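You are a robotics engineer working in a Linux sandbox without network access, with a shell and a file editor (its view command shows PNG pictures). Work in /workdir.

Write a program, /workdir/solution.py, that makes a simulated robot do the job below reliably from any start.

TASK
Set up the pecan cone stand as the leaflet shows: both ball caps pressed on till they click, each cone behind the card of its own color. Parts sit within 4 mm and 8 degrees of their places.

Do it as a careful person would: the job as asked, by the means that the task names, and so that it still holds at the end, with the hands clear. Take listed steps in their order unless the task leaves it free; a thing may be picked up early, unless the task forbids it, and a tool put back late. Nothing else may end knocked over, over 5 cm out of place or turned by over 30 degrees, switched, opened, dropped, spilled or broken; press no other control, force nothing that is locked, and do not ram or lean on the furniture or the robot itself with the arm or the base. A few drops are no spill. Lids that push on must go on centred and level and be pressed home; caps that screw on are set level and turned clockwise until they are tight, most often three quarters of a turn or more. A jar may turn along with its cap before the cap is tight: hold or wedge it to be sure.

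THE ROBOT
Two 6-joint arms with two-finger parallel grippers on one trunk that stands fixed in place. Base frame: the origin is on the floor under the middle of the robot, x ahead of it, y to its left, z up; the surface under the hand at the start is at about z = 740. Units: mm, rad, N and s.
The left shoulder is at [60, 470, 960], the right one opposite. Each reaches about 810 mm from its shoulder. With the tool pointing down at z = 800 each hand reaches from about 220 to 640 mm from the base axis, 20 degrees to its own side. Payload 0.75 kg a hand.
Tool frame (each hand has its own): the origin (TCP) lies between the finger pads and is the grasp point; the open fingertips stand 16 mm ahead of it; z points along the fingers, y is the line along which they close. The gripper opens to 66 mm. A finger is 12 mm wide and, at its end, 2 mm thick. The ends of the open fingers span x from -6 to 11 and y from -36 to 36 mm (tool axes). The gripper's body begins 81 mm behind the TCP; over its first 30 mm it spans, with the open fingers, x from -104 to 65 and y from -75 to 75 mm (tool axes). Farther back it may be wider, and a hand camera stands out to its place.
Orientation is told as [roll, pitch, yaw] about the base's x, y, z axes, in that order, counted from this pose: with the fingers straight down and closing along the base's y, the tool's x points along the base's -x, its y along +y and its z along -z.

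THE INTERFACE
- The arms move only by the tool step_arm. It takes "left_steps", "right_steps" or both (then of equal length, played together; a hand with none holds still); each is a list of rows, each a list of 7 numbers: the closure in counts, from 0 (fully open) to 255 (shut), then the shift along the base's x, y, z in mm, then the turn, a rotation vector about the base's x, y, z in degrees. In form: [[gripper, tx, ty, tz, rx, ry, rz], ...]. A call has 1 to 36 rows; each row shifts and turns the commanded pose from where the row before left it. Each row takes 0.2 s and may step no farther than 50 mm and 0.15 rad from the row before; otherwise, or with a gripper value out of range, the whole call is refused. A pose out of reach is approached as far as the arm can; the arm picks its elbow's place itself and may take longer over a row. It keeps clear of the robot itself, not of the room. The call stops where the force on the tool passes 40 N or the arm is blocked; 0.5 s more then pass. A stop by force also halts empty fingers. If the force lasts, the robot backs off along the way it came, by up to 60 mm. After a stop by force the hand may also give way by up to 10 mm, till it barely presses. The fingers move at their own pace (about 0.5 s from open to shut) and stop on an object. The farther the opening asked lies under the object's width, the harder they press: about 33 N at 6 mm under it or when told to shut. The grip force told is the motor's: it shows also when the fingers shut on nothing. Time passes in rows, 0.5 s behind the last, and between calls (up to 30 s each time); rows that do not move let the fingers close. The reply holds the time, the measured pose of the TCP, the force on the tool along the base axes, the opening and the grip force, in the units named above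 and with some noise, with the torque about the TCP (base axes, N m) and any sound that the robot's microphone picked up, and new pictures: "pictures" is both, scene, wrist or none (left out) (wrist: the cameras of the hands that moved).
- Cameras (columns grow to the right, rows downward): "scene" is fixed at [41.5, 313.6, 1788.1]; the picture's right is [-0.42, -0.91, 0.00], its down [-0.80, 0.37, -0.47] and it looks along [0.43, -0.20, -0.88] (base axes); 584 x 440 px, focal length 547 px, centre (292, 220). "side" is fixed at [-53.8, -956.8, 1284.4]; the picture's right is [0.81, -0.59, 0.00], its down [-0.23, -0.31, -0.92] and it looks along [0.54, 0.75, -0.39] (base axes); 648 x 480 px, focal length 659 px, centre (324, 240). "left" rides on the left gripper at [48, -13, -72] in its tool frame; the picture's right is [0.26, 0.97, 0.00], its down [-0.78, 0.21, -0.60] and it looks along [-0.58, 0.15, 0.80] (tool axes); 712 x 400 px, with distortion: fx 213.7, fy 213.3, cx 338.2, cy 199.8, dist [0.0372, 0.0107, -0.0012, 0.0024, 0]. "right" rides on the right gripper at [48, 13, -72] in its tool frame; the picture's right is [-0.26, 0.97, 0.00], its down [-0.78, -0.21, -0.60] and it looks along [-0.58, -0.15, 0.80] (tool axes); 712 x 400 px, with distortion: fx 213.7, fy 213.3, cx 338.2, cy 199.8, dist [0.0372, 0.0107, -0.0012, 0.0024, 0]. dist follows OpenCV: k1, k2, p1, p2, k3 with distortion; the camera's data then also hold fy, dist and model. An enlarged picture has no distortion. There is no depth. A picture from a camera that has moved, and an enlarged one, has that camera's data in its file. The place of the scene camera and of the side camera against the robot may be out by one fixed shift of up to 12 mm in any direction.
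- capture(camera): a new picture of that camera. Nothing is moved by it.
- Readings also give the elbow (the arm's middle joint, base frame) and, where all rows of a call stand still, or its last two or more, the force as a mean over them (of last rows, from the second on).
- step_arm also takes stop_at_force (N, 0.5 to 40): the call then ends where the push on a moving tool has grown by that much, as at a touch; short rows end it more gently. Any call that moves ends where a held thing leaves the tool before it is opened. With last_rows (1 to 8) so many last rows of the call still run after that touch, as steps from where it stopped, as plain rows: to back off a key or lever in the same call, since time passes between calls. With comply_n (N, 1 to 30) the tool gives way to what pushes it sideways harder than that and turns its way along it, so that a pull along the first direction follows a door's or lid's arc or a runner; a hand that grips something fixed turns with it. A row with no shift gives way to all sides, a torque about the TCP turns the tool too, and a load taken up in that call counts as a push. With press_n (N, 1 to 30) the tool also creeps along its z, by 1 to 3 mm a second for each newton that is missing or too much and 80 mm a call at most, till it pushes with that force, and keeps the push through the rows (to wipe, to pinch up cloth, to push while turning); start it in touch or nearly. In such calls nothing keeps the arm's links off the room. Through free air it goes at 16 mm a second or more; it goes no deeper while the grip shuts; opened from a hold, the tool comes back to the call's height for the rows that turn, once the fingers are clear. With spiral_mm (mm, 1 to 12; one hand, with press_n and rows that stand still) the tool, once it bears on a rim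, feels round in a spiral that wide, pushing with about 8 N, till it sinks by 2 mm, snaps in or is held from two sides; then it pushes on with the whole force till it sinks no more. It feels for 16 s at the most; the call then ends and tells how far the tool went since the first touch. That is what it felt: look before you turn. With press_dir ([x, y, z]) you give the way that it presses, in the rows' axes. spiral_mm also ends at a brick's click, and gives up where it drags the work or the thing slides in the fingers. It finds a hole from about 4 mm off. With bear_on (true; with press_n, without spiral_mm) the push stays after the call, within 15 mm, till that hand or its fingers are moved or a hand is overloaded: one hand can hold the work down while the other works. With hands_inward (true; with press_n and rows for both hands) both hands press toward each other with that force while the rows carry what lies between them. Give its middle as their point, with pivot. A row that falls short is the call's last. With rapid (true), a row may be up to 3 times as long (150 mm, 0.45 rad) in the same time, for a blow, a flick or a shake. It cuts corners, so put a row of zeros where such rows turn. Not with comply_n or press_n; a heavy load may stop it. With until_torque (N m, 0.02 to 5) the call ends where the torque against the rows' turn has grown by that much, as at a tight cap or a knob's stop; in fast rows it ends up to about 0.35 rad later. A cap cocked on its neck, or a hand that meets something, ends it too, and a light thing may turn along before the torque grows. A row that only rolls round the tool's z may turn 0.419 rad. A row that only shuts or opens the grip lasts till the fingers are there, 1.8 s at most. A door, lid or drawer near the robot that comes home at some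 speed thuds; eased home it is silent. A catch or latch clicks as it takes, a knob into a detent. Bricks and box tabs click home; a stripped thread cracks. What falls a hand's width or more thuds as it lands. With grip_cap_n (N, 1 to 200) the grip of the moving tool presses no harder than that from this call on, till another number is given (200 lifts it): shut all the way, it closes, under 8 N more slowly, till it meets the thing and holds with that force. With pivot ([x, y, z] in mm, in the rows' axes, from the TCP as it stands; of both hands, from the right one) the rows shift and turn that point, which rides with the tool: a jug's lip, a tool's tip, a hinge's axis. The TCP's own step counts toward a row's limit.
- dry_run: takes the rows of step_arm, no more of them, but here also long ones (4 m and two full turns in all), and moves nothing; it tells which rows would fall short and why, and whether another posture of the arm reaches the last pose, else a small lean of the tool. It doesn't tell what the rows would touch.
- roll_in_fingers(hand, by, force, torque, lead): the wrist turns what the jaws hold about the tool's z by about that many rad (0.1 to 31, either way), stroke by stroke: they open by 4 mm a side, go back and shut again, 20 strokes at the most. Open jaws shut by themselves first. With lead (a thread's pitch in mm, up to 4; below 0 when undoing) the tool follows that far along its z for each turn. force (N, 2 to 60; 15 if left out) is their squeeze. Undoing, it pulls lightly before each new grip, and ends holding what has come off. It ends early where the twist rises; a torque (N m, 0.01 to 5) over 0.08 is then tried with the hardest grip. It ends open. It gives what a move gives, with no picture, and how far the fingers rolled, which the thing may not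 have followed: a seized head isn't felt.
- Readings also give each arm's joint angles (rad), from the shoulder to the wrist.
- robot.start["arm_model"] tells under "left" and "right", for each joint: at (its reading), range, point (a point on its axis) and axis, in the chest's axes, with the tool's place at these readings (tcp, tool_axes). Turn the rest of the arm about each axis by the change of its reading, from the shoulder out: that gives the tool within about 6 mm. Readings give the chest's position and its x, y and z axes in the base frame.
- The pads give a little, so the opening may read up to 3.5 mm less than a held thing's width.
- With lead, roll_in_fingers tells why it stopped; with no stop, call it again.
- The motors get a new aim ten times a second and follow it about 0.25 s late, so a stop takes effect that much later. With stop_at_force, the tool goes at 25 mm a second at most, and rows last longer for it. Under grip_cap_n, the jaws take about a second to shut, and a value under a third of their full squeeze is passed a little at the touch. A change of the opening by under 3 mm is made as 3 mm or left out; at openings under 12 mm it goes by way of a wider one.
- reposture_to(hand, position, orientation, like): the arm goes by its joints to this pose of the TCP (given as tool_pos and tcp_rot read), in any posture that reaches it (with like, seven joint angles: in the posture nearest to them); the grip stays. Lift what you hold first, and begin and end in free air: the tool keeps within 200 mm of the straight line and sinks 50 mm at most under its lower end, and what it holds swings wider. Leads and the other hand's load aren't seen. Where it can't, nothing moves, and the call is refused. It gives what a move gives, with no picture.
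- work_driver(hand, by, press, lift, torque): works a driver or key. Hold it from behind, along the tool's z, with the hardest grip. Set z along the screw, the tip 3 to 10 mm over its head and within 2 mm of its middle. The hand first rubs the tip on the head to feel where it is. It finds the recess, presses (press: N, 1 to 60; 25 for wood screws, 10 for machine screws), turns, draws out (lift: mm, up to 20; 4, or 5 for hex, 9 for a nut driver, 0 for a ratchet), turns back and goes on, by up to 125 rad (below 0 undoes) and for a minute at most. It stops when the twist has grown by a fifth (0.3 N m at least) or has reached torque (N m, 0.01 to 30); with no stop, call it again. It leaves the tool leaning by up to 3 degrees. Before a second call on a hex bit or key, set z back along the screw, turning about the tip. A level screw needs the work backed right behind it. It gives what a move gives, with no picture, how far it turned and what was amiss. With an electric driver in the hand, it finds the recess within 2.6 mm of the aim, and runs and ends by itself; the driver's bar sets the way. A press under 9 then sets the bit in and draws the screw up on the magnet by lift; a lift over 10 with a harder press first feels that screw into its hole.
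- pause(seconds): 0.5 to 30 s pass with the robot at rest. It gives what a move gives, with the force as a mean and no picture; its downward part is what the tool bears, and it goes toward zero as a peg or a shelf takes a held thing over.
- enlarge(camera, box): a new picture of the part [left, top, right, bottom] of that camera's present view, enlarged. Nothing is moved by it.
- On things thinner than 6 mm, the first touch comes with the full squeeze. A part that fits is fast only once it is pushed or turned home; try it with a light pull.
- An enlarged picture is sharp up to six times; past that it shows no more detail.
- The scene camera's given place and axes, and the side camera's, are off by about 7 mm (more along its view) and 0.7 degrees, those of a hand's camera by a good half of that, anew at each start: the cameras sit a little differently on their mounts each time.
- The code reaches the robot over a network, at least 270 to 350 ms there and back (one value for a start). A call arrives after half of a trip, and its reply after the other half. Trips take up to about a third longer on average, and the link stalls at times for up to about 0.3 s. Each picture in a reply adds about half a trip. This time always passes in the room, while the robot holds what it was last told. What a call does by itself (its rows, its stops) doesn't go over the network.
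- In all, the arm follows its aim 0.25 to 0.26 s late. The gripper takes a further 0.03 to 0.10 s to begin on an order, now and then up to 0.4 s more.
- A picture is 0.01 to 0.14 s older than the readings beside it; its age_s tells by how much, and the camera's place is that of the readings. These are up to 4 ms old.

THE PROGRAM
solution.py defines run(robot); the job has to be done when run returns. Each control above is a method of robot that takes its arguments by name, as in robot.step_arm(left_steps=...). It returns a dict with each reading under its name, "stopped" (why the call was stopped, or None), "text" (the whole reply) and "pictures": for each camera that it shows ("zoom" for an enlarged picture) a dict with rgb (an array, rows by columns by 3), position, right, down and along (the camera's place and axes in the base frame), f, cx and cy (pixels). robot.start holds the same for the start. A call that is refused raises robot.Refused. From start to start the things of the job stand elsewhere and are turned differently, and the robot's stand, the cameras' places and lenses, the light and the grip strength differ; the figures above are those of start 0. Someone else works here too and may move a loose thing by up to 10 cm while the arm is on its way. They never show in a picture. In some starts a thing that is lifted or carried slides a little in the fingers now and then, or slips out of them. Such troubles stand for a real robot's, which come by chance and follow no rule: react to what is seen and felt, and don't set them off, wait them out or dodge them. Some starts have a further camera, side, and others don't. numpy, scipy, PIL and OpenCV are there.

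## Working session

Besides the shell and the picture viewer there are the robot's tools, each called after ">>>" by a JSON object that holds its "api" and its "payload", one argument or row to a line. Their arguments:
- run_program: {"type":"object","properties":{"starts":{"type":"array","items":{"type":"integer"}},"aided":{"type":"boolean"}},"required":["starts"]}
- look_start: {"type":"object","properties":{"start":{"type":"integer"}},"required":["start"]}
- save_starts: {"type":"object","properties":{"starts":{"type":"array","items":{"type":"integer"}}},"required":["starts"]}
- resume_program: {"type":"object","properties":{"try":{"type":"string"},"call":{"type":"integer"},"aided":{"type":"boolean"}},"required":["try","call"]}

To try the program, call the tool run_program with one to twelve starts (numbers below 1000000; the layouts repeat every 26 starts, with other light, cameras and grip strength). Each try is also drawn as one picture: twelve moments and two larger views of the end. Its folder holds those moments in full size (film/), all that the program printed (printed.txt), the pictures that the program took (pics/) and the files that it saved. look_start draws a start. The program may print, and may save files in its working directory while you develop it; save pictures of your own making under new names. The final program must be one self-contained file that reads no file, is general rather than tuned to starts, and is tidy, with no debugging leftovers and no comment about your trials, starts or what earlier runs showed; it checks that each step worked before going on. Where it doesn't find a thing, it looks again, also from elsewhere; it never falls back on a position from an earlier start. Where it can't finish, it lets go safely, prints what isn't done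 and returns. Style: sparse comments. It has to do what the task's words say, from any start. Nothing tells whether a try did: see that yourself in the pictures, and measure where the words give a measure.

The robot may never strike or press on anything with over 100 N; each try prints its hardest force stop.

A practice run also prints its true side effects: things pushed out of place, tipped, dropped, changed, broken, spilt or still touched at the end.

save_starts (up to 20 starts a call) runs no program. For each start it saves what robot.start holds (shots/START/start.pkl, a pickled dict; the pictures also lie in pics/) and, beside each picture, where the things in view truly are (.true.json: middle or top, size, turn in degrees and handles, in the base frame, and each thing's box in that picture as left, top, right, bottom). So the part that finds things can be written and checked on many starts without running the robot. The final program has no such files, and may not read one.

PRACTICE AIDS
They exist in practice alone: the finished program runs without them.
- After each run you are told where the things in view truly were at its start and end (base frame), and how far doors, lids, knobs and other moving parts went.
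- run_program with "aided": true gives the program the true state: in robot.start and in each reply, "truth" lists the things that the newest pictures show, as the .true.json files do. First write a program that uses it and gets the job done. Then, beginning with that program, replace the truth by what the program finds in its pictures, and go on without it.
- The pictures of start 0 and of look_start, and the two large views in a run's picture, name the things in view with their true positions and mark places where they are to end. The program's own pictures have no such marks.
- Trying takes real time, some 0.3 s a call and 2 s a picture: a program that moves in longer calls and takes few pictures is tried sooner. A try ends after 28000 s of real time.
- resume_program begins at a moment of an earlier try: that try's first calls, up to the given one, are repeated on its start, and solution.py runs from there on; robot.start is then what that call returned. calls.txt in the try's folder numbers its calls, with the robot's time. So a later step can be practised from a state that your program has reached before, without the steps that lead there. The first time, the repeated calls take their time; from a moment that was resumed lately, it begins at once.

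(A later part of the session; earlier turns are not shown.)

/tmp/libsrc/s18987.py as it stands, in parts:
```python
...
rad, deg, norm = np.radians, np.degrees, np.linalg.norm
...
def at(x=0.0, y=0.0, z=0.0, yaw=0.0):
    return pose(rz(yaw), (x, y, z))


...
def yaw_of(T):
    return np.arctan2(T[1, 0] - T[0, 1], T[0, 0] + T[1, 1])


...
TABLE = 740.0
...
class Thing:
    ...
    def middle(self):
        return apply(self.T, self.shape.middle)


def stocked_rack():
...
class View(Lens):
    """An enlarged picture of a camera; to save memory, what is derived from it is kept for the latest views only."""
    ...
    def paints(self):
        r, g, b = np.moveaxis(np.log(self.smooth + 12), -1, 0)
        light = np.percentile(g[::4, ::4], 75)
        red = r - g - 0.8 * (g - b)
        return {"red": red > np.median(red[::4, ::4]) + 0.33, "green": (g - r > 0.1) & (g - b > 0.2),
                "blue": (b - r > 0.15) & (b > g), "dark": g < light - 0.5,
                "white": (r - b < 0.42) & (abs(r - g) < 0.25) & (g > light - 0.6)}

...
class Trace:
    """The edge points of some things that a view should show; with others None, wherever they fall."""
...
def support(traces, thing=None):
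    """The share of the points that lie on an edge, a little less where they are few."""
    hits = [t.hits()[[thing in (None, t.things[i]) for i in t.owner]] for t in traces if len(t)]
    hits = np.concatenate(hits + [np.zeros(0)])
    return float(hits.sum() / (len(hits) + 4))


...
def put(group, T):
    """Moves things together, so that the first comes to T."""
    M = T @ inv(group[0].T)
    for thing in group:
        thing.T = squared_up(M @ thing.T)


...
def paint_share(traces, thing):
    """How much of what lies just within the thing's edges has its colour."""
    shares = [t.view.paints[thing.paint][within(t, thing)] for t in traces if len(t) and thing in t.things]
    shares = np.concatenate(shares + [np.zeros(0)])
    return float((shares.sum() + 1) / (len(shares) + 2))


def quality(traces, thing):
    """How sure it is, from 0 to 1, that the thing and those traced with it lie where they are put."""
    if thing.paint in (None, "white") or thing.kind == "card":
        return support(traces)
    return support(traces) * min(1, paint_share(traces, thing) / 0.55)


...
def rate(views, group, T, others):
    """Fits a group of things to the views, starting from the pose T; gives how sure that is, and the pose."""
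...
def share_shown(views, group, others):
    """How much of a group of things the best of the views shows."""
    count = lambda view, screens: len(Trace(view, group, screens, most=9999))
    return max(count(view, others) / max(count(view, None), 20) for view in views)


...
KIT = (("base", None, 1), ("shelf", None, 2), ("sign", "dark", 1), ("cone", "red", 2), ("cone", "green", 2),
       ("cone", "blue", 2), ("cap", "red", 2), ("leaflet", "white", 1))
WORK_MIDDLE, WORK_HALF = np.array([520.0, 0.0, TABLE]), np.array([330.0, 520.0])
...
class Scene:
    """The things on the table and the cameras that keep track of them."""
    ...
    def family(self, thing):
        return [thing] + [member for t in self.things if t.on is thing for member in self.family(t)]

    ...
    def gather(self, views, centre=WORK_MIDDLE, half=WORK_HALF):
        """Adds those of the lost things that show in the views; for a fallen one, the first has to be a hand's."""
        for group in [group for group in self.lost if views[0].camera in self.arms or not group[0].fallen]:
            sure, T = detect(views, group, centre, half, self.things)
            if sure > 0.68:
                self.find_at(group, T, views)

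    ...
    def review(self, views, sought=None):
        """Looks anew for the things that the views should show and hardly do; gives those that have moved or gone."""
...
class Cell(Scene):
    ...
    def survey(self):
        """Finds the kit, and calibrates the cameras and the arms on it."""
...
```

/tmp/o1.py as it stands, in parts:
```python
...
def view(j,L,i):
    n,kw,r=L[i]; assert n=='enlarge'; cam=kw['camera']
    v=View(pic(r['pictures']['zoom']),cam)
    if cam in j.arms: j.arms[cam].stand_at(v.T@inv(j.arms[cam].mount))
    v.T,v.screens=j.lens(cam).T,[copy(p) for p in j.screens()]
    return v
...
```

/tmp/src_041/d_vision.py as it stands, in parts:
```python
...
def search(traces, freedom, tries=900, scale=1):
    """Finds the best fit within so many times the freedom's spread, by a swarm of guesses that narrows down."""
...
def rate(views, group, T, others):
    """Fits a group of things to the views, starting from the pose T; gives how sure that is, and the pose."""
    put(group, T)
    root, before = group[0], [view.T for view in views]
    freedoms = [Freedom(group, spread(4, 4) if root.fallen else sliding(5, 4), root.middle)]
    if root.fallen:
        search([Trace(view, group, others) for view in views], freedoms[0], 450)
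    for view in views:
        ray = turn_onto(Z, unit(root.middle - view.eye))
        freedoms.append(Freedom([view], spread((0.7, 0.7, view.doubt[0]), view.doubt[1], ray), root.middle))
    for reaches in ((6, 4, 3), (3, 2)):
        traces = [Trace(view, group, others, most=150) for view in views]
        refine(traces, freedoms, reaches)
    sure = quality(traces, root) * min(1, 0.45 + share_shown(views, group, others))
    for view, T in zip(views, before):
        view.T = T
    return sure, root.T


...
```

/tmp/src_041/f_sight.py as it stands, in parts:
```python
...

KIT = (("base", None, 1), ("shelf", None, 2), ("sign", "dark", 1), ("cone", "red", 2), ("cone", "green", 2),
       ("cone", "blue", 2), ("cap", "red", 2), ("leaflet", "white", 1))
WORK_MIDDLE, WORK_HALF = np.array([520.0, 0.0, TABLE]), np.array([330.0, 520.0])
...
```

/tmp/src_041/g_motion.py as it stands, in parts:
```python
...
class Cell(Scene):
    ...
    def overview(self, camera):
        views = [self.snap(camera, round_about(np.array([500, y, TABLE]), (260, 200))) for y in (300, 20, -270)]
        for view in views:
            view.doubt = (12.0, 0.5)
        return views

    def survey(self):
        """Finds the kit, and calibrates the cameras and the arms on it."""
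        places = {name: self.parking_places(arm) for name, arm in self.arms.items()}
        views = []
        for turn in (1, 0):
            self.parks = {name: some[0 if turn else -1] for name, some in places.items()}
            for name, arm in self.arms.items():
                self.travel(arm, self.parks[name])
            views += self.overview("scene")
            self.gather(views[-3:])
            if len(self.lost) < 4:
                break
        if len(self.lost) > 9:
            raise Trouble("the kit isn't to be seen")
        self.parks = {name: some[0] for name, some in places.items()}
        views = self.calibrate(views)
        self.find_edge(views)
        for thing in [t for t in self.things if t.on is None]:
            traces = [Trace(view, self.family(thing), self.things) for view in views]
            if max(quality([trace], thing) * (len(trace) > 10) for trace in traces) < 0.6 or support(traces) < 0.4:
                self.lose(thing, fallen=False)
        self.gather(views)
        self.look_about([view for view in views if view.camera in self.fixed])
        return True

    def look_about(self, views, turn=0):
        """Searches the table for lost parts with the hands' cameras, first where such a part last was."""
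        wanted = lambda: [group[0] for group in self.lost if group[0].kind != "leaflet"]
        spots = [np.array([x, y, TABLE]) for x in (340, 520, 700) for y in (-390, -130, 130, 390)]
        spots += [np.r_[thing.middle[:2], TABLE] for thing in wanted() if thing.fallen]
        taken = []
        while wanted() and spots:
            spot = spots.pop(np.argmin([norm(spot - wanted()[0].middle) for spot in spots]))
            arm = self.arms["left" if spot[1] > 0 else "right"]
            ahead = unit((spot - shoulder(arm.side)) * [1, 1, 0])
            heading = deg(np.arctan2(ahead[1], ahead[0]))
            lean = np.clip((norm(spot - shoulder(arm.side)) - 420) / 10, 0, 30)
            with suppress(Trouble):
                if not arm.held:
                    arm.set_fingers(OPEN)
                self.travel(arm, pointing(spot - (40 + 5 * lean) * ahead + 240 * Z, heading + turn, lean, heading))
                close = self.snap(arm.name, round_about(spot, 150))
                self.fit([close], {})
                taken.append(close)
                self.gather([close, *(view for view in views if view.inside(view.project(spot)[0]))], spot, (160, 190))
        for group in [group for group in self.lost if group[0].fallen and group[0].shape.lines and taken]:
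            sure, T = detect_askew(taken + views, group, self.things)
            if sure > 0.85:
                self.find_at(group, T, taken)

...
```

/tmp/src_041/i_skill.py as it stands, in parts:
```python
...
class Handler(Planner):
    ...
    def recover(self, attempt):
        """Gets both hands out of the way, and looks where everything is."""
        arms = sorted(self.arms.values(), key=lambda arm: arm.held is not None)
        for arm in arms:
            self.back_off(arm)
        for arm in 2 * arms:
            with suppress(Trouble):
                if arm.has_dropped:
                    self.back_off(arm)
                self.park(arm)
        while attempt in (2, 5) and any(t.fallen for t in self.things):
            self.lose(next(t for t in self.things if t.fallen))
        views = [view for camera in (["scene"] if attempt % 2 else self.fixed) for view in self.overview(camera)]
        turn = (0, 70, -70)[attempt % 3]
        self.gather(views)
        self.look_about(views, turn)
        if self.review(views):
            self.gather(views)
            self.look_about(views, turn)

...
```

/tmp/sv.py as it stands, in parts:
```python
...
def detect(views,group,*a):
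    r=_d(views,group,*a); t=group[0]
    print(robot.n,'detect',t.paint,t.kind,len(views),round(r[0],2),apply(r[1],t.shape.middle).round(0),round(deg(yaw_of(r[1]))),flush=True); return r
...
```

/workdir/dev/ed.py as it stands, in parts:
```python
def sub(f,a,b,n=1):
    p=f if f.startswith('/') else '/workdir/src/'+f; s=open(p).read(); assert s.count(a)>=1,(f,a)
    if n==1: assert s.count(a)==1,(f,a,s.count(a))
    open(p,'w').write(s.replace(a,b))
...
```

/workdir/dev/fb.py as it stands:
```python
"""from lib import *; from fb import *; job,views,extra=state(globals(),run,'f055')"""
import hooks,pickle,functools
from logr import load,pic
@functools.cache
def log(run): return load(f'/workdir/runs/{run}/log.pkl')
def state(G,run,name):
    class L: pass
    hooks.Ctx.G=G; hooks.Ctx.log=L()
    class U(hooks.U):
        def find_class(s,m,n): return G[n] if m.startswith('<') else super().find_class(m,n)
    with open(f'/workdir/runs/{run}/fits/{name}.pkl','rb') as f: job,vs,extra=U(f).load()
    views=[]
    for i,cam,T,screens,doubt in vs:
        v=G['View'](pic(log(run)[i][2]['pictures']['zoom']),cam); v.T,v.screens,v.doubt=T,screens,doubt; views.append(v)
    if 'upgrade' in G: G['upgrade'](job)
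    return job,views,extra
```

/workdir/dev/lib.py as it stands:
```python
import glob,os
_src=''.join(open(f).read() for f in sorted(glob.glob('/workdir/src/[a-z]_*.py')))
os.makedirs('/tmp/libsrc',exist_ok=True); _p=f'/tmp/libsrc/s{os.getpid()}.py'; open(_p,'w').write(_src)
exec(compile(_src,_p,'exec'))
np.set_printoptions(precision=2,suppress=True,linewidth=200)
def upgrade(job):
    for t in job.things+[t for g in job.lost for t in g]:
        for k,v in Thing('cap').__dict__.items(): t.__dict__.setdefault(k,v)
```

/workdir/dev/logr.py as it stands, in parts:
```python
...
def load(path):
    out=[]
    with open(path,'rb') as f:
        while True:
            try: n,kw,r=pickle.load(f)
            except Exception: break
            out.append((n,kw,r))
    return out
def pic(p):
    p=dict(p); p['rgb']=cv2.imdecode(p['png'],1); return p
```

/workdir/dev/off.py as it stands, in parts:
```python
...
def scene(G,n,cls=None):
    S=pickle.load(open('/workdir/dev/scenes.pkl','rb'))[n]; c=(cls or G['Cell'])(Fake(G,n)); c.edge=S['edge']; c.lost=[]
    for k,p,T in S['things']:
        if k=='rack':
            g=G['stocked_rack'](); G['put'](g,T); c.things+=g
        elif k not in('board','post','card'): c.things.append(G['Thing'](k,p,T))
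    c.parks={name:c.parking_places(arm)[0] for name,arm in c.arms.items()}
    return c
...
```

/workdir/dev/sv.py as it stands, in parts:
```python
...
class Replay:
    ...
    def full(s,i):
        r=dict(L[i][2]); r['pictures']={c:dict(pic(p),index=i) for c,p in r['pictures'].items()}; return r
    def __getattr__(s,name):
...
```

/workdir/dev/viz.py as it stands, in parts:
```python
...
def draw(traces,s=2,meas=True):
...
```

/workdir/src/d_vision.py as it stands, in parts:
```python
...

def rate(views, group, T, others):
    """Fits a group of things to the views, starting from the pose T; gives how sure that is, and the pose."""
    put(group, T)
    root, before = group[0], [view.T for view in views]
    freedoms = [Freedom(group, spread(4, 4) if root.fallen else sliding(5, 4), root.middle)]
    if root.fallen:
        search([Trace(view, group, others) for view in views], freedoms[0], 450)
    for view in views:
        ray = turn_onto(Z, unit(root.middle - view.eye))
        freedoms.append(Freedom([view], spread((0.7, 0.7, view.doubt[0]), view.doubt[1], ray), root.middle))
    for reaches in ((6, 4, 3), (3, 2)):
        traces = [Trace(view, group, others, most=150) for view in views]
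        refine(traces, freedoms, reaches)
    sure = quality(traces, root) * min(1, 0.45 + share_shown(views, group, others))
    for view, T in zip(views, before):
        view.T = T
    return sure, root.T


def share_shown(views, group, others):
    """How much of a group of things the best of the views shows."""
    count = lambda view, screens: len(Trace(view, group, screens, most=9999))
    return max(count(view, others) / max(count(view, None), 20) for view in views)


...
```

View /tmp/m.png

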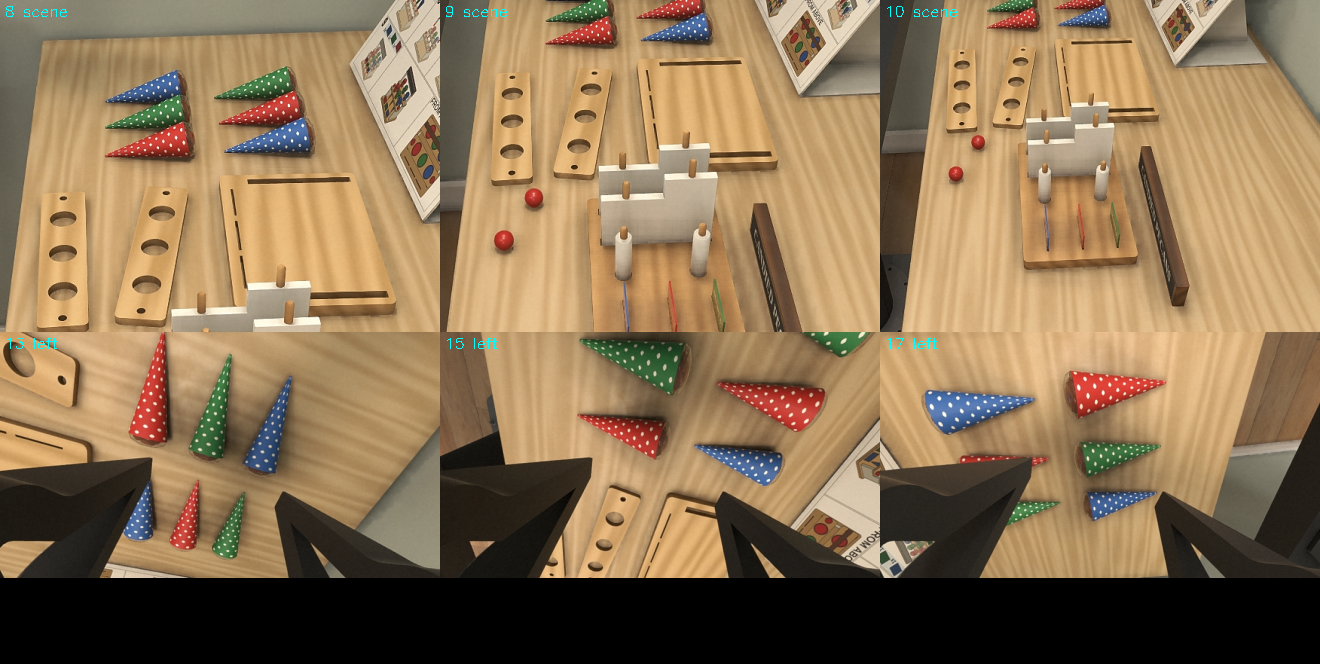

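```bash
cd /workdir && export OMP_NUM_THREADS=1 PYTHONPATH=$PYTHONPATH:/workdir/dev; cat > /tmp/a.py <<'E'
from lib import *; from fb import log; from logr import pic; import lib
from viz import draw,sheet
L=log('042_start9106'); V=[]
for n,kw,r in L[1:]:
    if n=='enlarge' and kw['camera']=='scene' and len(V)<3:
        v=View(pic(r['pictures']['zoom']),'scene'); v.doubt=(12,.5); V.append(v)
known=[]
for g in [stocked_rack(),[Thing('base')],[Thing('shelf')],[Thing('shelf')]]:
    q,T=detect(V,g,WORK_MIDDLE,WORK_HALF,known); put(g,T); known+=g
_r=rate
def rate2(views,group,T,others):
    s,S=_r(views,group,T,others); tr=[Trace(v,group,others) for v in views]
    print(len(views),T[:2,3].round(),round(deg(yaw_of(T))),'->',round(s,2),S[:2,3].round(),round(deg(yaw_of(S))),'sup',round(support(tr),2),'paint',round(paint_share(tr,group[0]),2),'shown',round(share_shown(views,group,others),2)); return s,S
lib.rate=rate2
g=[Thing('sign','dark')]; detect(V,g,WORK_MIDDLE,WORK_HALF,known)
print('truth'); s,S=rate2(V[2:],g,at(612,-268,TABLE,rad(88)),known); rate2(V,g,S,known)
im=draw([Trace(V[2],g,known)],1); m=np.dstack([V[2].paints['dark']*255]*3).astype(np.uint8)
cv2.imwrite('/tmp/m.png',np.hstack([im,m]))
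E
python3 /tmp/a.py; ls runs/*/log.pkl | sed 's/.*start//; s/\/.*//' | sort -un | wc -l; ls shots/0; python3 -c "
import json,glob; print(json.load(open(glob.glob('/workdir/shots/0/pics/*scene.true.json')[0]))[:1] if 1 else 0)" | cut -c1-600
```

```text
1 [400. 452.] 85 -> 0.11 [400. 453.] 86 sup 0.39 paint 0.17 shown 1.0
1 [436. 452.] 85 -> 0.25 [437. 454.] 84 sup 0.46 paint 0.3 shown 1.0
1 [454. 458.] 85 -> 0.33 [454. 458.] 85 sup 0.4 paint 0.36 shown 1.0
1 [388. 428.] 85 -> 0.16 [388. 427.] 86 sup 0.49 paint 0.21 shown 1.0
1 [580. 428.] 85 -> 0.42 [580. 428.] 84 sup 0.6 paint 0.49 shown 1.0
1 [460. 350.] 85 -> 0.24 [460. 352.] 85 sup 0.32 paint 0.36 shown 0.45
1 [472. 452.] 85 -> 0.28 [472. 453.] 85 sup 0.25 paint 0.55 shown 0.45
1 [256.  38.] 90 -> 0.41 [257.  35.] 90 sup 0.41 paint 0.59 shown 1.0
1 [472. 410.] 90 -> 0.68 [469. 409.] 91 sup 0.7 paint 0.84 shown 0.53
3 [469. 409.] 91 -> 0.61 [469. 409.] 91 sup 0.63 paint 0.66 shown 1.0
1 [478. 308.] 0 -> 0.66 [478. 310.] 0 sup 0.68 paint 0.72 shown 1.0
3 [478. 310.] 0 -> 0.7 [479. 310.] 0 sup 0.68 paint 0.69 shown 1.0
1 [622. 374.] 90 -> 0.53 [620. 373.] 91 sup 0.58 paint 0.48 shown 0.6
1 [256.  -4.] 90 -> 0.44 [257.  -6.] 90 sup 0.45 paint 0.61 shown 1.0
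1 [622. 398.] 90 -> 0.5 [620. 394.] 91 sup 0.54 paint 0.53 shown 0.55
1 [460. 356.] 90 -> 0.5 [460. 355.] 91 sup 0.54 paint 0.55 shown 0.67
1 [460. 350.] 90 -> 0.61 [460. 350.] 91 sup 0.61 paint 0.59 shown 0.63
1 [ 604. -238.] 85 -> 0.48 [ 604. -236.] 86 sup 0.48 paint 0.53 shown 1.0
1 [ 616. -268.] 85 -> 0.69 [ 616. -266.] 86 sup 0.69 paint 0.83 shown 1.0
3 [ 616. -266.] 86 -> 0.66 [ 615. -266.] 86 sup 0.57 paint 0.78 shown 1.0
1 [ 604. -220.] 85 -> 0.43 [ 605. -217.] 85 sup 0.51 paint 0.49 shown 1.0
1 [ 598. -280.] 85 -> 0.38 [ 599. -282.] 85 sup 0.44 paint 0.48 shown 1.0
1 [478. 308.] 0 -> 0.72 [479. 310.] 0 sup 0.72 paint 0.68 shown 1.0
3 [479. 310.] 0 -> 0.69 [479. 310.] 0 sup 0.68 paint 0.69 shown 1.0
1 [ 610. -196.] 85 -> 0.43 [ 609. -194.] 85 sup 0.47 paint 0.53 shown 1.0
truth
1 [ 612. -268.] 88 -> 0.8 [ 614. -266.] 88 sup 0.79 paint 0.99 shown 1.0
3 [ 614. -266.] 88 -> 0.8 [ 614. -265.] 88 sup 0.8 paint 1.0 shown 1.0
68
pics
start.pklTraceback (most recent call last):
  File "<string>", line 2, in <module>
    import json,glob; print(json.load(open(glob.glob('/workdir/shots/0/pics/*scene.true.json')[0]))[:1] if 1 else 0)
                            ~~~~~~~~~~~~~~~~~~~~~~~~~~~~~~~~~~~~~~~~~~~~~~~~~~~~~~~~~~~~~~~~~~~~~~~^^^^
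KeyError: slice(None, 1, None)
```

View /tmp/m.png

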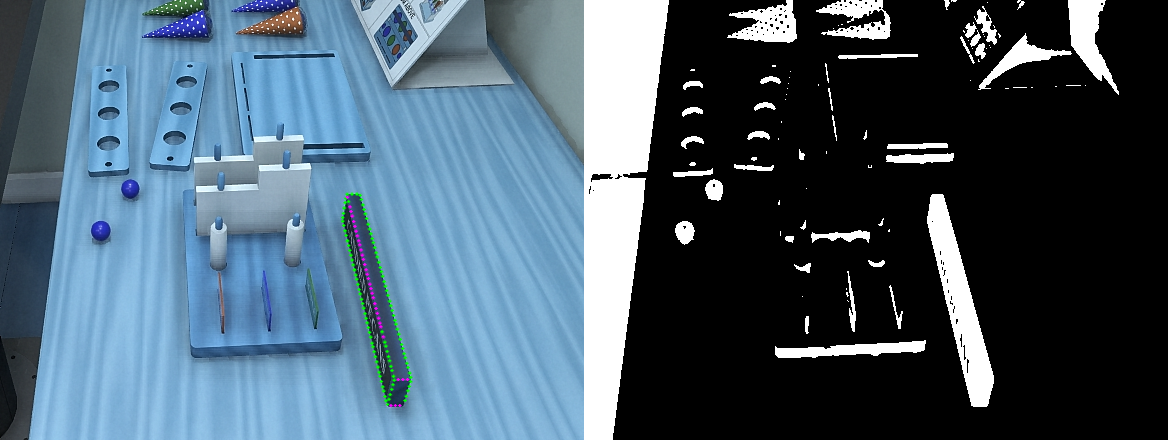

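```bash
cd /workdir && export OMP_NUM_THREADS=1 PYTHONPATH=$PYTHONPATH:/workdir/dev; python3 -c "
import json,glob; d=json.load(open(glob.glob('/workdir/shots/0/pics/*scene.true.json')[0])); print(str(d)[:500])"; ls runs/041_start9106/pics | sort -n | head -12 | tr '\n' ' '; ls runs/041_start9106/pics/*.json | head -2; cat dev/logr.py | head -30; ls -d runs/* | sed 's/runs\///' | awk -F_ '{a[$1]=a[$1]" "$2} END {for (k in a) print k a[k]}' | sed 's/start//g' | sort | tail -25
```

```text
{'time_s': 0.0, 'things': [{'name': 'stand base', 'centre': [592.0, 70.0, 748.0], 'size': [256.0, 172.0, 16.0], 'yaw': -85.0, 'tilt': 0, 'foot_top_z': [740.0, 756.0], 'box': [220, 140, 358, 227]}, {'name': 'end board', 'centre': [510.0, -123.0, 812.0], 'size': [10.0, 128.0, 132.0], 'yaw': -86.0, 'tilt': 0, 'foot_top_z': [746.0, 878.0], 'box': [367, 139, 409, 211]}, {'name': 'cone shelf', 'centre': [355.0, 70.0, 745.0], 'size': [250.0, 54.0, 10.0], 'yaw': -90.0, 'tilt': 0, 'foot_top_z': [740.0, 7
000_left.json 000_left.png 000_right.json 000_right.png 000_scene.json 000_scene.png 000_side.json 000_side.png 010_zoom.json 010_zoom.png 011_zoom.json 011_zoom.png runs/041_start9106/pics/000_left.json
runs/041_start9106/pics/000_right.json
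import pickle,time,numpy as np,cv2
class Log:
    """wraps the robot and records each call"""
    def __init__(s,robot,name='log.pkl'):
        s.r=robot; s.f=open(name,'wb'); s.Refused=robot.Refused; s.start=robot.start; s.n=0; s.lastmove=s.last=robot.start; s.put('start',{},robot.start)
    def put(s,name,kw,r,note=None):
        r=dict(r); pics={}
        for c,p in (r.get('pictures') or {}).items():
            p=dict(p); p['png']=cv2.imencode('.png',p.pop('rgb'))[1]; pics[c]=p
        r['pictures']=pics
        pickle.dump((name,kw,r),s.f); s.f.flush()
    def note(s,**kw):
        pickle.dump(('note',kw,{}),s.f); s.f.flush()
    def __getattr__(s,name):
        def call(**kw):
            r=getattr(s.r,name)(**kw); s.n+=1; s.put(name,kw,r); s.last=r
            if 'left_tool_pos' in r: s.lastmove=r
            odd=[l for l in r.get('text','').split('\n') if l and not l.startswith(('time_s','left_','right_','chest','left j','right j'))]
            if name!='enlarge' and (odd or r.get('stopped')):
                with open('dev.txt','a') as f: print(f'[{s.n}] !!',r.get('stopped'),odd,file=f)
            return r
        return call
def load(path):
    out=[]
    with open(path,'rb') as f:
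        while True:
            try: n,kw,r=pickle.load(f)
            except Exception: break
            out.append((n,kw,r))
    return out
017 0
018 0
019 0
020 0 27
021 0
022 0 27 29 30
023 0
024 0
025 0
026 0
027 0
028 0
029 0 27
030 0 27 30 37
031 26 55 57 60
032 54 58 61 65 66 67 68 69
034 70 71 72 73 74 75 87 94
035 101 80 81 84 86 88 90 91
036 75 76 77 78 79 80 86 88
037 127 128 129 130 133 135 137 139 141 143 145 147
038 154 155 157 158 159 160 161 162 164 166 168 171
039 154 155 157 158 159 160 161 162 164 166 168 171
040 154 155 158 159 164 166
041 10408 13010 15612 20814 26016 31218 41619 5201 52020 6294 7804 9106
042 10408 26016 31218 9106
```

```bash
cd /workdir && export OMP_NUM_THREADS=1 PYTHONPATH=$PYTHONPATH:/workdir/dev; cat runs/041_start9106/pics/010_zoom.json | head -c 500; echo; cat > dev/first.py <<'E'
"""first.py part parts : first gather on the overview pictures of all starts"""
import sys,time,json,re,pickle
from lib import *
runs={int(d.split('start')[1]):d for d in sorted(glob.glob('/workdir/runs/0[34]*'))}
NAMES={'stand base':'base','cone shelf':'shelf','sign board':'sign'}
def views(d):
    V=[]
    for f in sorted(glob.glob(d+'/pics/*_zoom.json'),key=lambda f:int(os.path.basename(f).split('_')[0]))[:3]:
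        p=json.load(open(f)); p['rgb']=cv2.imread(f[:-4]+'png')[...,::-1]; v=View(p,'scene'); v.doubt=(12,.5); V.append(v)
    return V
def check(things,s):
    tr=json.load(open(glob.glob(f'/workdir/shots/{s%26}/pics/*scene.true.json')[0]))['things']; bad=[]
    for t in things:
        c=[x for x in tr if NAMES.get(x['name'])==t.kind or t.kind=='cone' and x['name']==f'{t.paint} pecan cone']
        if c:
            x=min(c,key=lambda x:norm(t.middle-x['centre'])); e=norm(t.middle-x['centre'])
            dy=(deg(yaw_of(t.T))-(0 if t.kind=='cone' else x['yaw'])+90)%180-90
            if e>45 or abs(dy)>(10 if t.kind=='cone' else 3): bad.append(f'{t}({e:.0f},{dy:.0f})')
    return bad
if __name__=='__main__':
  k,n=map(int,sys.argv[1:3]); T0=time.time()
  for s in ([int(a) for a in sys.argv[3:]] or sorted(runs))[k::n]:
    V=views(runs[s]); c=Scene.__new__(Scene); c.things=[]; c.arms={}
    c.lost=[stocked_rack()]+[[Thing(kind,paint)] for kind,paint,count in KIT for _ in range(count) if kind!='leaflet']
    c.gather(V); bad=check(c.things,s)
    if bad or c.lost: print(s,'BAD',bad,'lost',[str(g[0]) for g in c.lost],flush=True)
  print('time',round(time.time()-T0))
E
(timeout 570 python3 dev/first.py 0 2 > /tmp/f0.txt 2>&1 &  timeout 570 python3 dev/first.py 1 2 > /tmp/f1.txt 2>&1; wait); cat /tmp/f0.txt /tmp/f1.txt
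```

```text
{"position": [392.0, -780.2, 1410.7], "right": [0.9982, -0.0595, 0.0], "down": [-0.0357, -0.5986, -0.8003], "along": [0.0476, 0.7989, -0.5996], "f": 1252.6, "cx": 233.8, "cy": 318.4, "age_s": 0.09}
58 BAD [] lost ['red cone', 'green cone', 'green cone', 'blue cone']
61 BAD ['sign(51,0)'] lost []
66 BAD [] lost ['shelf', 'shelf']
72 BAD [] lost ['green cone', 'blue cone']
74 BAD [] lost ['sign']
76 BAD ['sign(420,-11)'] lost []
84 BAD ['green cone(48,0)', 'blue cone(49,-1)'] lost []
90 BAD ['sign(470,-10)'] lost []
137 BAD [] lost ['sign']
145 BAD [] lost ['cap']
154 BAD [] lost ['sign']
168 BAD ['base(53,1)', 'shelf(49,1)', 'sign(46,1)', 'red cone(60,1)', 'red cone(56,1)', 'green cone(59,1)', 'green cone(63,0)', 'blue cone(61,1)', 'blue cone(58,1)'] lost []
7804 BAD [] lost ['red cone', 'red cone', 'green cone', 'green cone', 'blue cone']
15612 BAD [] lost ['sign', 'cap']
41619 BAD [] lost ['sign']
time 504
57 BAD [] lost ['rack', 'base', 'shelf', 'cap', 'cap']
60 BAD [] lost ['sign']
65 BAD ['green cone(47,-1)'] lost ['base', 'shelf', 'shelf', 'blue cone', 'cap', 'cap']
67 BAD [] lost ['cap']
79 BAD [] lost ['rack']
147 BAD [] lost ['sign']
158 BAD [] lost ['cap']
171 BAD [] lost ['cap']
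9106 BAD ['sign(587,-88)', 'blue cone(69,71)'] lost ['red cone']
time 546
```

```bash
cd /workdir && export OMP_NUM_THREADS=1 PYTHONPATH=$PYTHONPATH:/workdir/dev; cat > /tmp/e14.py <<'E'
import sys; sys.path.insert(0,'/workdir/dev')
from ed import sub
sub('f_sight.py','''KIT = (("base", None, 1), ("shelf", None, 2), ("sign", "dark", 1), ("cone", "red", 2), ("cone", "green", 2),
       ("cone", "blue", 2), ("cap", "red", 2), ("leaflet", "white", 1))''','''KIT = (("base", None, 1), ("shelf", None, 2), ("cone", "red", 2), ("cone", "green", 2), ("cone", "blue", 2),
       ("cap", "red", 2), ("sign", "dark", 1), ("leaflet", "white", 1))''')
sub('d_vision.py','''    if root.fallen:
        search([Trace(view, group, others) for view in views], freedoms[0], 450)
''','''    if root.fallen or root.kind == "sign":
        search([Trace(view, group, others) for view in views], freedoms[0], 450 if root.fallen else 150)
''')
E
python3 /tmp/e14.py; S="74 76 90 137 154 15612 41619 60 147 9106"; (timeout 570 python3 dev/first.py 0 2 $S > /tmp/f0.txt 2>&1 &  timeout 570 python3 dev/first.py 1 2 $S > /tmp/f1.txt 2>&1; wait); cat /tmp/f0.txt /tmp/f1.txt; python3 - <<'E'
import sys; sys.path.insert(0,'/workdir/dev')
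from first import *
ims=[cv2.resize(views(runs[s])[2].rgb[...,::-1],(390,294)) for s in (74,76,90,137,154,15612,41619,60)]
cv2.imwrite('/tmp/m.png',np.vstack([np.hstack(ims[:4]),np.hstack(ims[4:])]))
E
```

```text
154 BAD [] lost ['sign']
time 53
76 BAD [] lost ['sign']
15612 BAD [] lost ['cap', 'sign']
time 72
```

View /tmp/m.png

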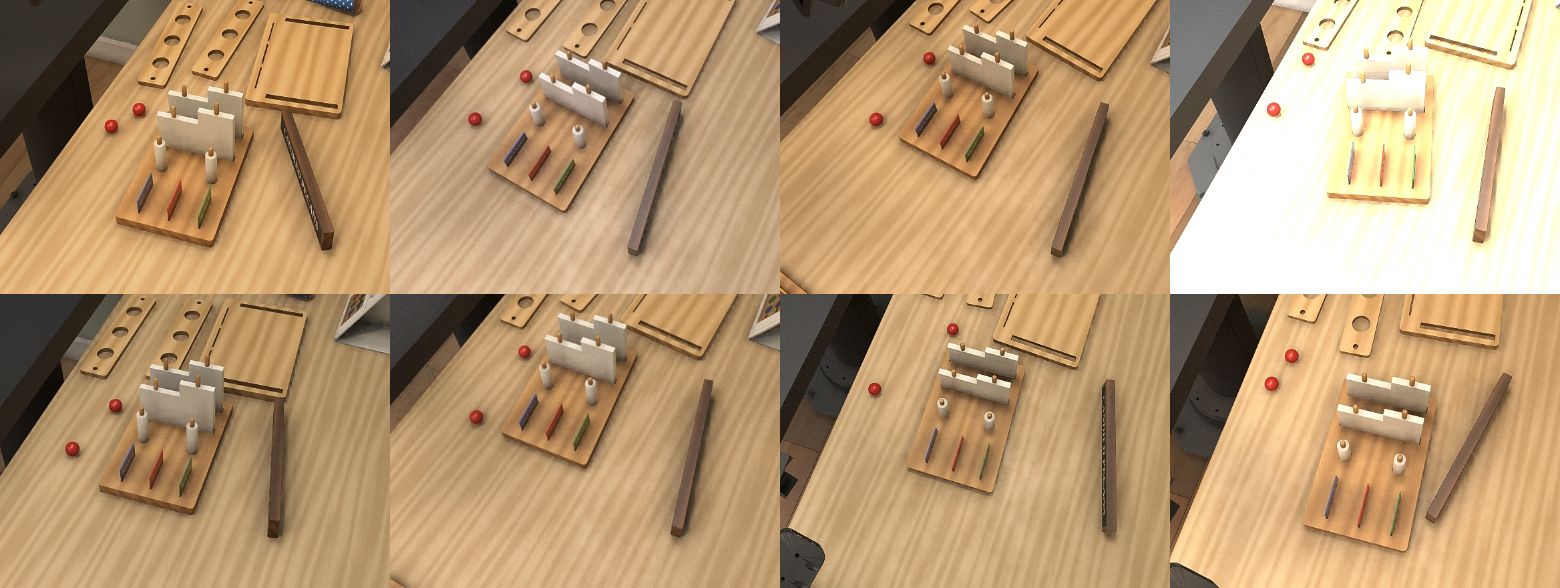

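```bash
cd /workdir && export OMP_NUM_THREADS=1 PYTHONPATH=$PYTHONPATH:/workdir/dev; cat > /tmp/sv2.py <<'E'
import sys,glob,numpy as np
from fb import log; from logr import pic
G={'__name__':'x'}; exec(compile(''.join(open(f).read() for f in sorted(glob.glob('/tmp/src_041/[a-z]_*.py'))),'src','exec'),G)
class Done(Exception): pass
def fe(s,views):
    out=[]
    for t in [t for t in s.things if t.on is None]:
        tr=[G['Trace'](v,s.family(t),s.things) for v in views]
        q=sorted([G['quality']([x],t) for x in tr if len(x)>10])
        out.append(f"{(t.paint or '')[:1]}{t.kind[:4]} {G['quality'](tr,t):.2f}/{G['support'](tr):.2f}/{max(q,default=0):.2f}")
    print(run_,' '.join(out),flush=True); raise Done
G['Scene'].find_edge=fe
for run_ in sys.argv[1:]:
    L=log(run_)[:130]; log.cache_clear()
    class Replay:
        class Refused(Exception): pass
        def __init__(s): s.n=0; s.start=s.full(0)
        def full(s,i):
            r=dict(L[i][2]); r['pictures']={c:dict(pic(p),index=i) for c,p in r['pictures'].items()}; return r
        def __getattr__(s,name):
            def call(**kw):
                n,k,r=L[s.n+1]
                if n!=name:
                    if name=='reposture_to': raise s.Refused()
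                    print(run_,'diverged'); raise Done
                s.n+=1; return s.full(s.n)
            return call
    try: G['Job'](Replay()).survey()
    except Done: pass
E
(timeout 400 python3 /tmp/sv2.py 042_start9106 036_start76 038_start168 037_start137 038_start159 > /tmp/f0.txt 2>&1 &  timeout 400 python3 /tmp/sv2.py 035_start90 042_start26016 038_start154 037_start145 042_start10408 > /tmp/f1.txt 2>&1; wait); cat /tmp/f0.txt /tmp/f1.txt
```

```text
042_start9106 rack 0.89/0.89/0.94 base 0.96/0.96/0.98 shel 0.99/0.99/0.97 shel 0.98/0.98/0.98 dsign 0.42/0.44/0.70 rcone 0.74/0.74/0.83 gcone 0.94/0.94/0.90 gcone 0.52/0.52/0.68 bcone 0.96/0.96/0.94 bcone 0.42/0.57/0.78 rcap 0.85/0.85/0.80 rcap 0.94/0.94/0.81
036_start76 rack 0.86/0.86/0.93 base 0.96/0.96/0.98 shel 0.98/0.98/0.98 shel 0.97/0.97/0.98 dsign 0.37/0.42/0.56 rcone 0.92/0.92/0.93 rcone 0.92/0.92/0.91 gcone 0.93/0.93/0.93 gcone 0.92/0.92/0.94 bcone 0.96/0.96/0.92 bcone 0.92/0.92/0.92 rcap 0.83/0.83/0.83 rcap 0.86/0.86/0.83
038_start168 rack 0.88/0.88/0.97 base 0.94/0.94/0.98 shel 0.97/0.97/0.98 shel 0.94/0.94/0.98 dsign 0.95/0.95/0.96 rcone 0.90/0.90/0.89 rcone 0.93/0.93/0.91 gcone 0.94/0.94/0.93 gcone 0.85/0.85/0.94 bcone 0.83/0.83/0.92 bcone 0.95/0.95/0.93 rcap 0.83/0.83/0.81 rcap 0.81/0.81/0.76 wleaf 0.51/0.51/0.83
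037_start137 rack 0.82/0.82/0.90 base 0.94/0.94/0.97 shel 0.92/0.92/0.96 shel 0.94/0.94/0.98 rcone 0.89/0.89/0.86 rcone 0.93/0.93/0.92 gcone 0.93/0.93/0.93 gcone 0.94/0.94/0.94 bcone 0.94/0.94/0.91 bcone 0.93/0.93/0.91 rcap 0.78/0.78/0.75 rcap 0.71/0.71/0.77
038_start159 rack 0.88/0.88/0.95 base 0.97/0.97/0.99 shel 0.98/0.98/0.97 shel 0.98/0.98/0.97 dsign 0.95/0.95/0.96 rcone 0.93/0.93/0.91 rcone 0.89/0.89/0.88 gcone 0.93/0.93/0.92 gcone 0.93/0.93/0.94 bcone 0.88/0.88/0.92 bcone 0.94/0.94/0.92 rcap 0.86/0.86/0.77 rcap 0.89/0.89/0.81
035_start90 rack 0.85/0.85/0.96 base 0.93/0.93/0.98 shel 0.96/0.96/0.96 shel 0.95/0.95/0.98 dsign 0.63/0.63/0.66 rcone 0.88/0.88/0.88 rcone 0.90/0.90/0.87 gcone 0.90/0.90/0.90 gcone 0.91/0.91/0.94 bcone 0.91/0.91/0.90 bcone 0.90/0.90/0.91 rcap 0.79/0.79/0.77 rcap 0.78/0.78/0.80
042_start26016 rack 0.88/0.88/0.95 base 0.95/0.95/0.98 shel 0.95/0.95/0.97 shel 0.96/0.96/0.96 dsign 0.95/0.95/0.97 rcone 0.87/0.87/0.87 rcone 0.90/0.90/0.89 gcone 0.91/0.91/0.90 gcone 0.90/0.90/0.89 bcone 0.96/0.96/0.93 bcone 0.62/0.62/0.72 rcap 0.82/0.82/0.87 rcap 0.88/0.88/0.85
038_start154 rack 0.88/0.88/0.97 base 0.96/0.96/0.99 shel 0.98/0.98/0.97 shel 0.97/0.97/0.98 rcone 0.89/0.89/0.90 rcone 0.88/0.88/0.88 gcone 0.92/0.92/0.92 gcone 0.91/0.91/0.90 bcone 0.94/0.94/0.91 bcone 0.93/0.93/0.92 rcap 0.87/0.87/0.77 rcap 0.84/0.84/0.77
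037_start145 rack 0.87/0.87/0.94 base 0.97/0.97/0.97 shel 0.98/0.98/0.97 shel 0.95/0.95/0.96 dsign 0.94/0.94/0.96 rcone 0.92/0.92/0.91 rcone 0.91/0.91/0.88 gcone 0.89/0.89/0.94 gcone 0.93/0.93/0.92 bcone 0.95/0.95/0.92 bcone 0.93/0.93/0.93 rcap 0.86/0.86/0.84
042_start10408 rack 0.90/0.90/0.95 base 0.97/0.97/0.98 shel 0.98/0.98/0.97 shel 0.97/0.97/0.98 dsign 0.97/0.97/0.97 rcone 0.94/0.94/0.91 rcone 0.90/0.90/0.89 gcone 0.94/0.94/0.92 gcone 0.93/0.93/0.93 bcone 0.93/0.93/0.92 bcone 0.94/0.94/0.92 rcap 0.88/0.88/0.77 rcap 0.93/0.93/0.83
```

```bash
cd /workdir && export OMP_NUM_THREADS=1 PYTHONPATH=$PYTHONPATH:/workdir/dev; cat > /tmp/e15.py <<'E'
import sys; sys.path.insert(0,'/workdir/dev')
from ed import sub
sub('g_motion.py','''            if max(quality([trace], thing) * (len(trace) > 10) for trace in traces) < 0.6 or support(traces) < 0.4:
                self.lose(thing, fallen=False)
        self.gather(views)
        self.look_about([view for view in views if view.camera in self.fixed])
        return True
''','''            if quality(traces, thing) < (0.4 if thing.kind == "leaflet" else 0.67):
                self.lose(thing, fallen=False)
        self.gather(views)
        if self.wanted():
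            self.look_about([view for camera in self.fixed for view in self.overview(camera)])
        return True

    def wanted(self):
        return [group[0] for group in self.lost if group[0].kind != "leaflet"]
''')
sub('g_motion.py','''        """Searches the table for lost parts with the hands' cameras, first where such a part last was."""
        wanted = lambda: [group[0] for group in self.lost if group[0].kind != "leaflet"]
''','''        """Seeks lost parts in the fixed cameras' views, then with the hands' cameras, first where they last were."""
        self.gather(views)
''')
sub('g_motion.py','for thing in wanted() if','for thing in self.wanted() if')
sub('g_motion.py','while wanted() and','while self.wanted() and')
sub('g_motion.py','spot - wanted()[0]','spot - self.wanted()[0]')
sub('i_skill.py','''        self.gather(views)
        self.look_about(views, turn)
        if self.review(views):
            self.gather(views)
            self.look_about(views, turn)
''','''        self.look_about(views, turn)
        if self.review(views):
            self.look_about(views, turn)
''')
E
python3 /tmp/e15.py; cat > /tmp/sv3.py <<'E'
import sys,glob,numpy as np
from fb import log; from logr import pic
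src=''.join(open(f).read() for f in sorted(glob.glob('/workdir/src/[a-z]_*.py')))
old=''.join(open(f).read() for f in sorted(glob.glob('/tmp/src_041/[a-z]_*.py')))
G={'__name__':'x'}; exec(compile(src,'src','exec'),G)
# the old first gather, so that the false finds are there to be caught
G['KIT']=(("base", None, 1), ("shelf", None, 2), ("sign", "dark", 1), ("cone", "red", 2), ("cone", "green", 2),("cone", "blue", 2), ("cap", "red", 2), ("leaflet", "white", 1))
new_rate=G['rate']; exec(old[old.index('def rate('):old.index('def share_shown')],G); old_rate=G['rate']
fe=G['Scene'].find_edge
def fe2(s,v): G['rate']=new_rate; fe(s,v)
G['Scene'].find_edge=fe2
l=G['Scene'].lose
def lose(s,t,**k): print(' lose',t,t.middle.round()); l(s,t,**k)
G['Scene'].lose=lose
class Done(Exception): pass
for run_ in sys.argv[1:]:
    L=log(run_)[:130]; log.cache_clear(); G['rate']=old_rate
    class Replay:
        class Refused(Exception): pass
        def __init__(s): s.n=0; s.start=s.full(0)
        def full(s,i):
            r=dict(L[i][2]); r['pictures']={c:dict(pic(p),index=i) for c,p in r['pictures'].items()}; return r
        def __getattr__(s,name):
            def call(**kw):
                n,k,r=L[s.n+1]
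                if n!=name:
                    if name=='reposture_to': raise s.Refused()
                    print(run_,'diverged'); raise Done
                s.n+=1; return s.full(s.n)
            return call
    j=G['Job'](Replay())
    try: j.survey()
    except Done: pass
    print(run_,[(str(t),*t.middle[:2].round().astype(int).tolist()) for t in j.things if t.kind in('sign','cone')],[str(g[0]) for g in j.lost],flush=True)
E
(timeout 400 python3 /tmp/sv3.py 042_start9106 036_start76 > /tmp/f0.txt 2>&1 &  timeout 400 python3 /tmp/sv3.py 035_start90 042_start26016 > /tmp/f1.txt 2>&1; wait); cat /tmp/f0.txt /tmp/f1.txt; cat dev/t5.py; cat dev/hooks.py | head -60; grep CHECKPOINT runs/042_start26016/dev.txt | tail -12
```

```text
 lose sign [453. 312. 762.]
 lose green cone [407. 388. 753.]
 lose blue cone [600. 342. 753.]
042_start9106 [('red cone', 560, 386), ('green cone', 555, 462), ('blue cone', 395, 459), ('red cone', 397, 308), ('sign', 597, -261), ('green cone', 396, 384), ('blue cone', 557, 310)] []
 lose sign [ 197. -163.  762.]
036_start76 [('red cone', 359, 251), ('red cone', 520, 326), ('green cone', 359, 327), ('green cone', 521, 402), ('blue cone', 360, 403), ('blue cone', 519, 250), ('sign', 608, -230)] []
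 lose sign [ 187. -337.  762.]
035_start90 [('red cone', 525, 325), ('red cone', 363, 251), ('green cone', 364, 327), ('green cone', 526, 402), ('blue cone', 365, 403), ('blue cone', 524, 249), ('sign', 667, -249)] []
 lose blue cone [571. 304. 753.]
042_start26016 [('sign', 729, -158), ('red cone', 567, 380), ('red cone', 406, 304), ('green cone', 407, 380), ('green cone', 567, 456), ('blue cone', 407, 457), ('blue cone', 566, 303)] []
import hooks,os,traceback
from hooks import say
def run(robot):
    robot=hooks.install(globals(),robot)
    try:
        arm=Arm(robot,'right'); arm.reset_aim()
        T=pointing((300,-150,850),40,10,60)
        arm.move(pointing((300,-400,1010),20),pointing((300,-150,1010),40,10,60),T,speed=35)
        rng=np.random.default_rng(0); inward = unit((shoulder(arm.side) - T[:3, 3]) * [1, 1, 0]); tang=np.cross(Z,inward)
        def rep(q):
            arm.aim=forward(arm.side,q); angles = Rotation.from_matrix(arm.aim[:3, :3] @ DOWN).as_euler("xyz")
            arm.note(arm.robot.reposture_to(hand=arm.name, position=arm.aim[:3, 3].tolist(), orientation=angles.tolist()))
        def trial(name,make,n=8,how=None):
            out=[]
            for k in range(n):
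                A=pose(p=rng.normal(size=3))@T; row=[]
                for aims in make(A):
                    aims=[x+arm.sag(x) for x in aims]
                    rep(aims[-1]) if how else arm.play(aims)
                    e=aims[-1]-arm.q-arm.sag(arm.q); c=jacobian(1,arm.q,arm.T[:3,3])@e
                    row.append(np.r_[e*1000,c[:3]@inward,c[:3]@tang,c[2],deg(c[3:]),np.array(robot.last['right_contact_force'])@inward])
                out.append(row)
            out=np.array(out)[1:]; say(name)
            for k in range(out.shape[1]): say('  ',k,'mean',out[:,k].mean(0).round(1),'\n         sd  ',out[:,k].std(0).round(1))
        def cart(off,*calls): return lambda A:[[arm.solve(pose(p=off*(1-t))@A) for t in ts] for ts in calls]
        off=16*Z+5*inward+5*tang
        trial('a',cart(off,(0,0),(1,1)))
        trial('b one call',cart(off,(0,0,0,0,1,1)))
        trial('c small',cart(off,(0,0),(.3,.6,.8,.93,1,1)))
        trial('h further 6',cart(off,(0,0),(1,1),(1.35,1.35)))
        trial('i rep further 6',cart(off,(0,0),(1,1),(1.35,1.35)),how=1)
        trial('j 9 down',lambda A:cart(off,(0,0),(1,1))(A)+[[arm.solve(raised(A,-9))]*2])
        def joint(d,*calls): return lambda A:[[arm.solve(A)-np.array(d)/1000*(1-t) for t in ts] for ts in calls]
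        trial('e joint elbow-',joint((15,80,-45,15,-35,15),(0,0),(1,1),(1.2,1.2)))
        trial('g joint elbow- small',joint((15,80,-45,15,-35,15),(0,0),(.3,.6,.8,.93,1,1),(1.05,1.1,1.15,1.2,1.2)))
        trial('f joint elbow+',joint((15,50,45,15,-80,15),(0,0),(1,1),(1.2,1.2)))
    except Exception: say(traceback.format_exc()); print(traceback.format_exc()[-200:])
"""development hooks: logging, overlays, checkpoints"""
import pickle,time,os,cv2,numpy as np
from logr import Log
from viz import draw,sheet
class Ctx: n=0; t0=time.time(); c0=time.process_time(); log=None
def wire(im,v,things,col,s=1):
    for t in things:
        for c in t.shape.corners:
            uv,d=v.project(c@t.T[:3,:3].T+t.T[:3,3])
            if d.min()>3:
                h=cv2.convexHull(((uv+.5)*s-.5).astype(np.float32))[:,0]; cv2.polylines(im,[np.round(h*16).astype(np.int32)],True,col,1,cv2.LINE_AA,4)
def say(*a):
    with open('dev.txt','a') as f: print(f'[{Ctx.log.n if Ctx.log else 0}]',*a,file=f)
def install(G,robot):
    Ctx.log=robot=Log(robot); np.set_printoptions(precision=2,suppress=True,linewidth=200)
    Scene,Trace=G['Scene'],G['Trace']; fit=Scene.fit
    def fit2(self,views,focus,*a):
        Ctx.n+=1; T0={t:t.T.copy() for t in focus}; t0=time.process_time()
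        out=fit(self,views,focus,*a); ims=[]
        for v in views:
            ims.append(draw([Trace(v,self.things,most=900)],1))
        os.makedirs('looks',exist_ok=True); sheet(ims,f'looks/{Ctx.n:03d}.jpg',len(ims))
        msg=[]
        for t,q in zip(focus,out):
            xi=G['untwist'](t.T@G['inv'](T0[t]),T0[t][:3,3]); msg.append(f'{t} {q:.2f} d{xi[:3].round(1)} {np.degrees(xi[3:]).round(1)}')
        say(f'look{Ctx.n}',','.join(f"{v.camera}{G['support']([Trace(v,self.things)]):.2f}" for v in views),' | '.join(msg),*[f'{n[0]}b{a.bias[:3].round(1)}{np.degrees(np.linalg.norm(a.bias[3:])):.2f}' for n,a in self.arms.items() if any(v.camera==n for v in views)],f'{time.process_time()-t0:.1f}s')
        return out
    Scene.fit=fit2
    return robot

class P(pickle.Pickler):
    def persistent_id(s,o):
        G=Ctx.G
        if o is Ctx.log: return ('robot',)
        if isinstance(o,type) and G.get(o.__name__) is o and o.__module__==G['Thing'].__module__: return ('class',o.__name__)
        if isinstance(o,G['Shape']):
            for k,v in G['SHAPES'].items():
                if v is o: return ('shape',k)
class U(pickle.Unpickler):
    def persistent_load(s,p): return Ctx.log if p[0]=='robot' else Ctx.G[p[1]] if p[0]=='class' else Ctx.G['SHAPES'][p[1]]
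def checkpoint(job,what=''):
    os.makedirs('ck',exist_ok=True); lenses=job.lenses
    for l in lenses.values():
        for a in ('rgb','smooth','distances','paints'): l.__dict__.pop(a,None)
    keep={k:job.__dict__.pop(k) for k in ('fill','inspect') if k in job.__dict__}
    with open(f'ck/{Ctx.log.n}.pkl','wb') as f: P(f).dump(job)
    job.__dict__.update(keep)
    r=Ctx.log.lastmove; np.save(f'ck/{Ctx.log.n}.npy',np.r_[r['left_tool_pos'],r['right_tool_pos'],r['left_tcp_rot'],r['right_tcp_rot'],r['time_s']/300])
    say('CHECKPOINT',what,f'wall {time.time()-Ctx.t0:.0f}s')
def restore(path=None):
    import glob
    if path is None:
        r=Ctx.log.start; sig=np.r_[r['left_tool_pos'],r['right_tool_pos'],r['left_tcp_rot'],r['right_tcp_rot'],r['time_s']/300]
        d,path=min((np.linalg.norm(np.load(f)-sig),f[:-3]+'pkl') for f in glob.glob('/workdir/runs/*/ck/*.npy')); say('resume',path,d)
    Ctx.log.n=int(os.path.basename(path)[:-4])
    with open(path,'rb') as f: job=U(f).load()
    if '/022_' in path:
        for a in job.arms.values(): a.trail=np.zeros((2,6))
    G=Ctx.G
    job.__dict__.setdefault('setbacks',[])
[453] CHECKPOINT green back cone wall 995s
[484] CHECKPOINT red back cone wall 1063s
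[520] CHECKPOINT left sign post wall 1144s
[557] CHECKPOINT right sign post wall 1224s
[612] CHECKPOINT sign wall 1361s
[643] CHECKPOINT blue front cone wall 1437s
[675] CHECKPOINT green front cone wall 1510s
[708] CHECKPOINT red front cone wall 1586s
[743] CHECKPOINT blue card wall 1664s
[776] CHECKPOINT green card wall 1754s
[808] CHECKPOINT red card wall 1846s
[819] CHECKPOINT inspect wall 1864s
```

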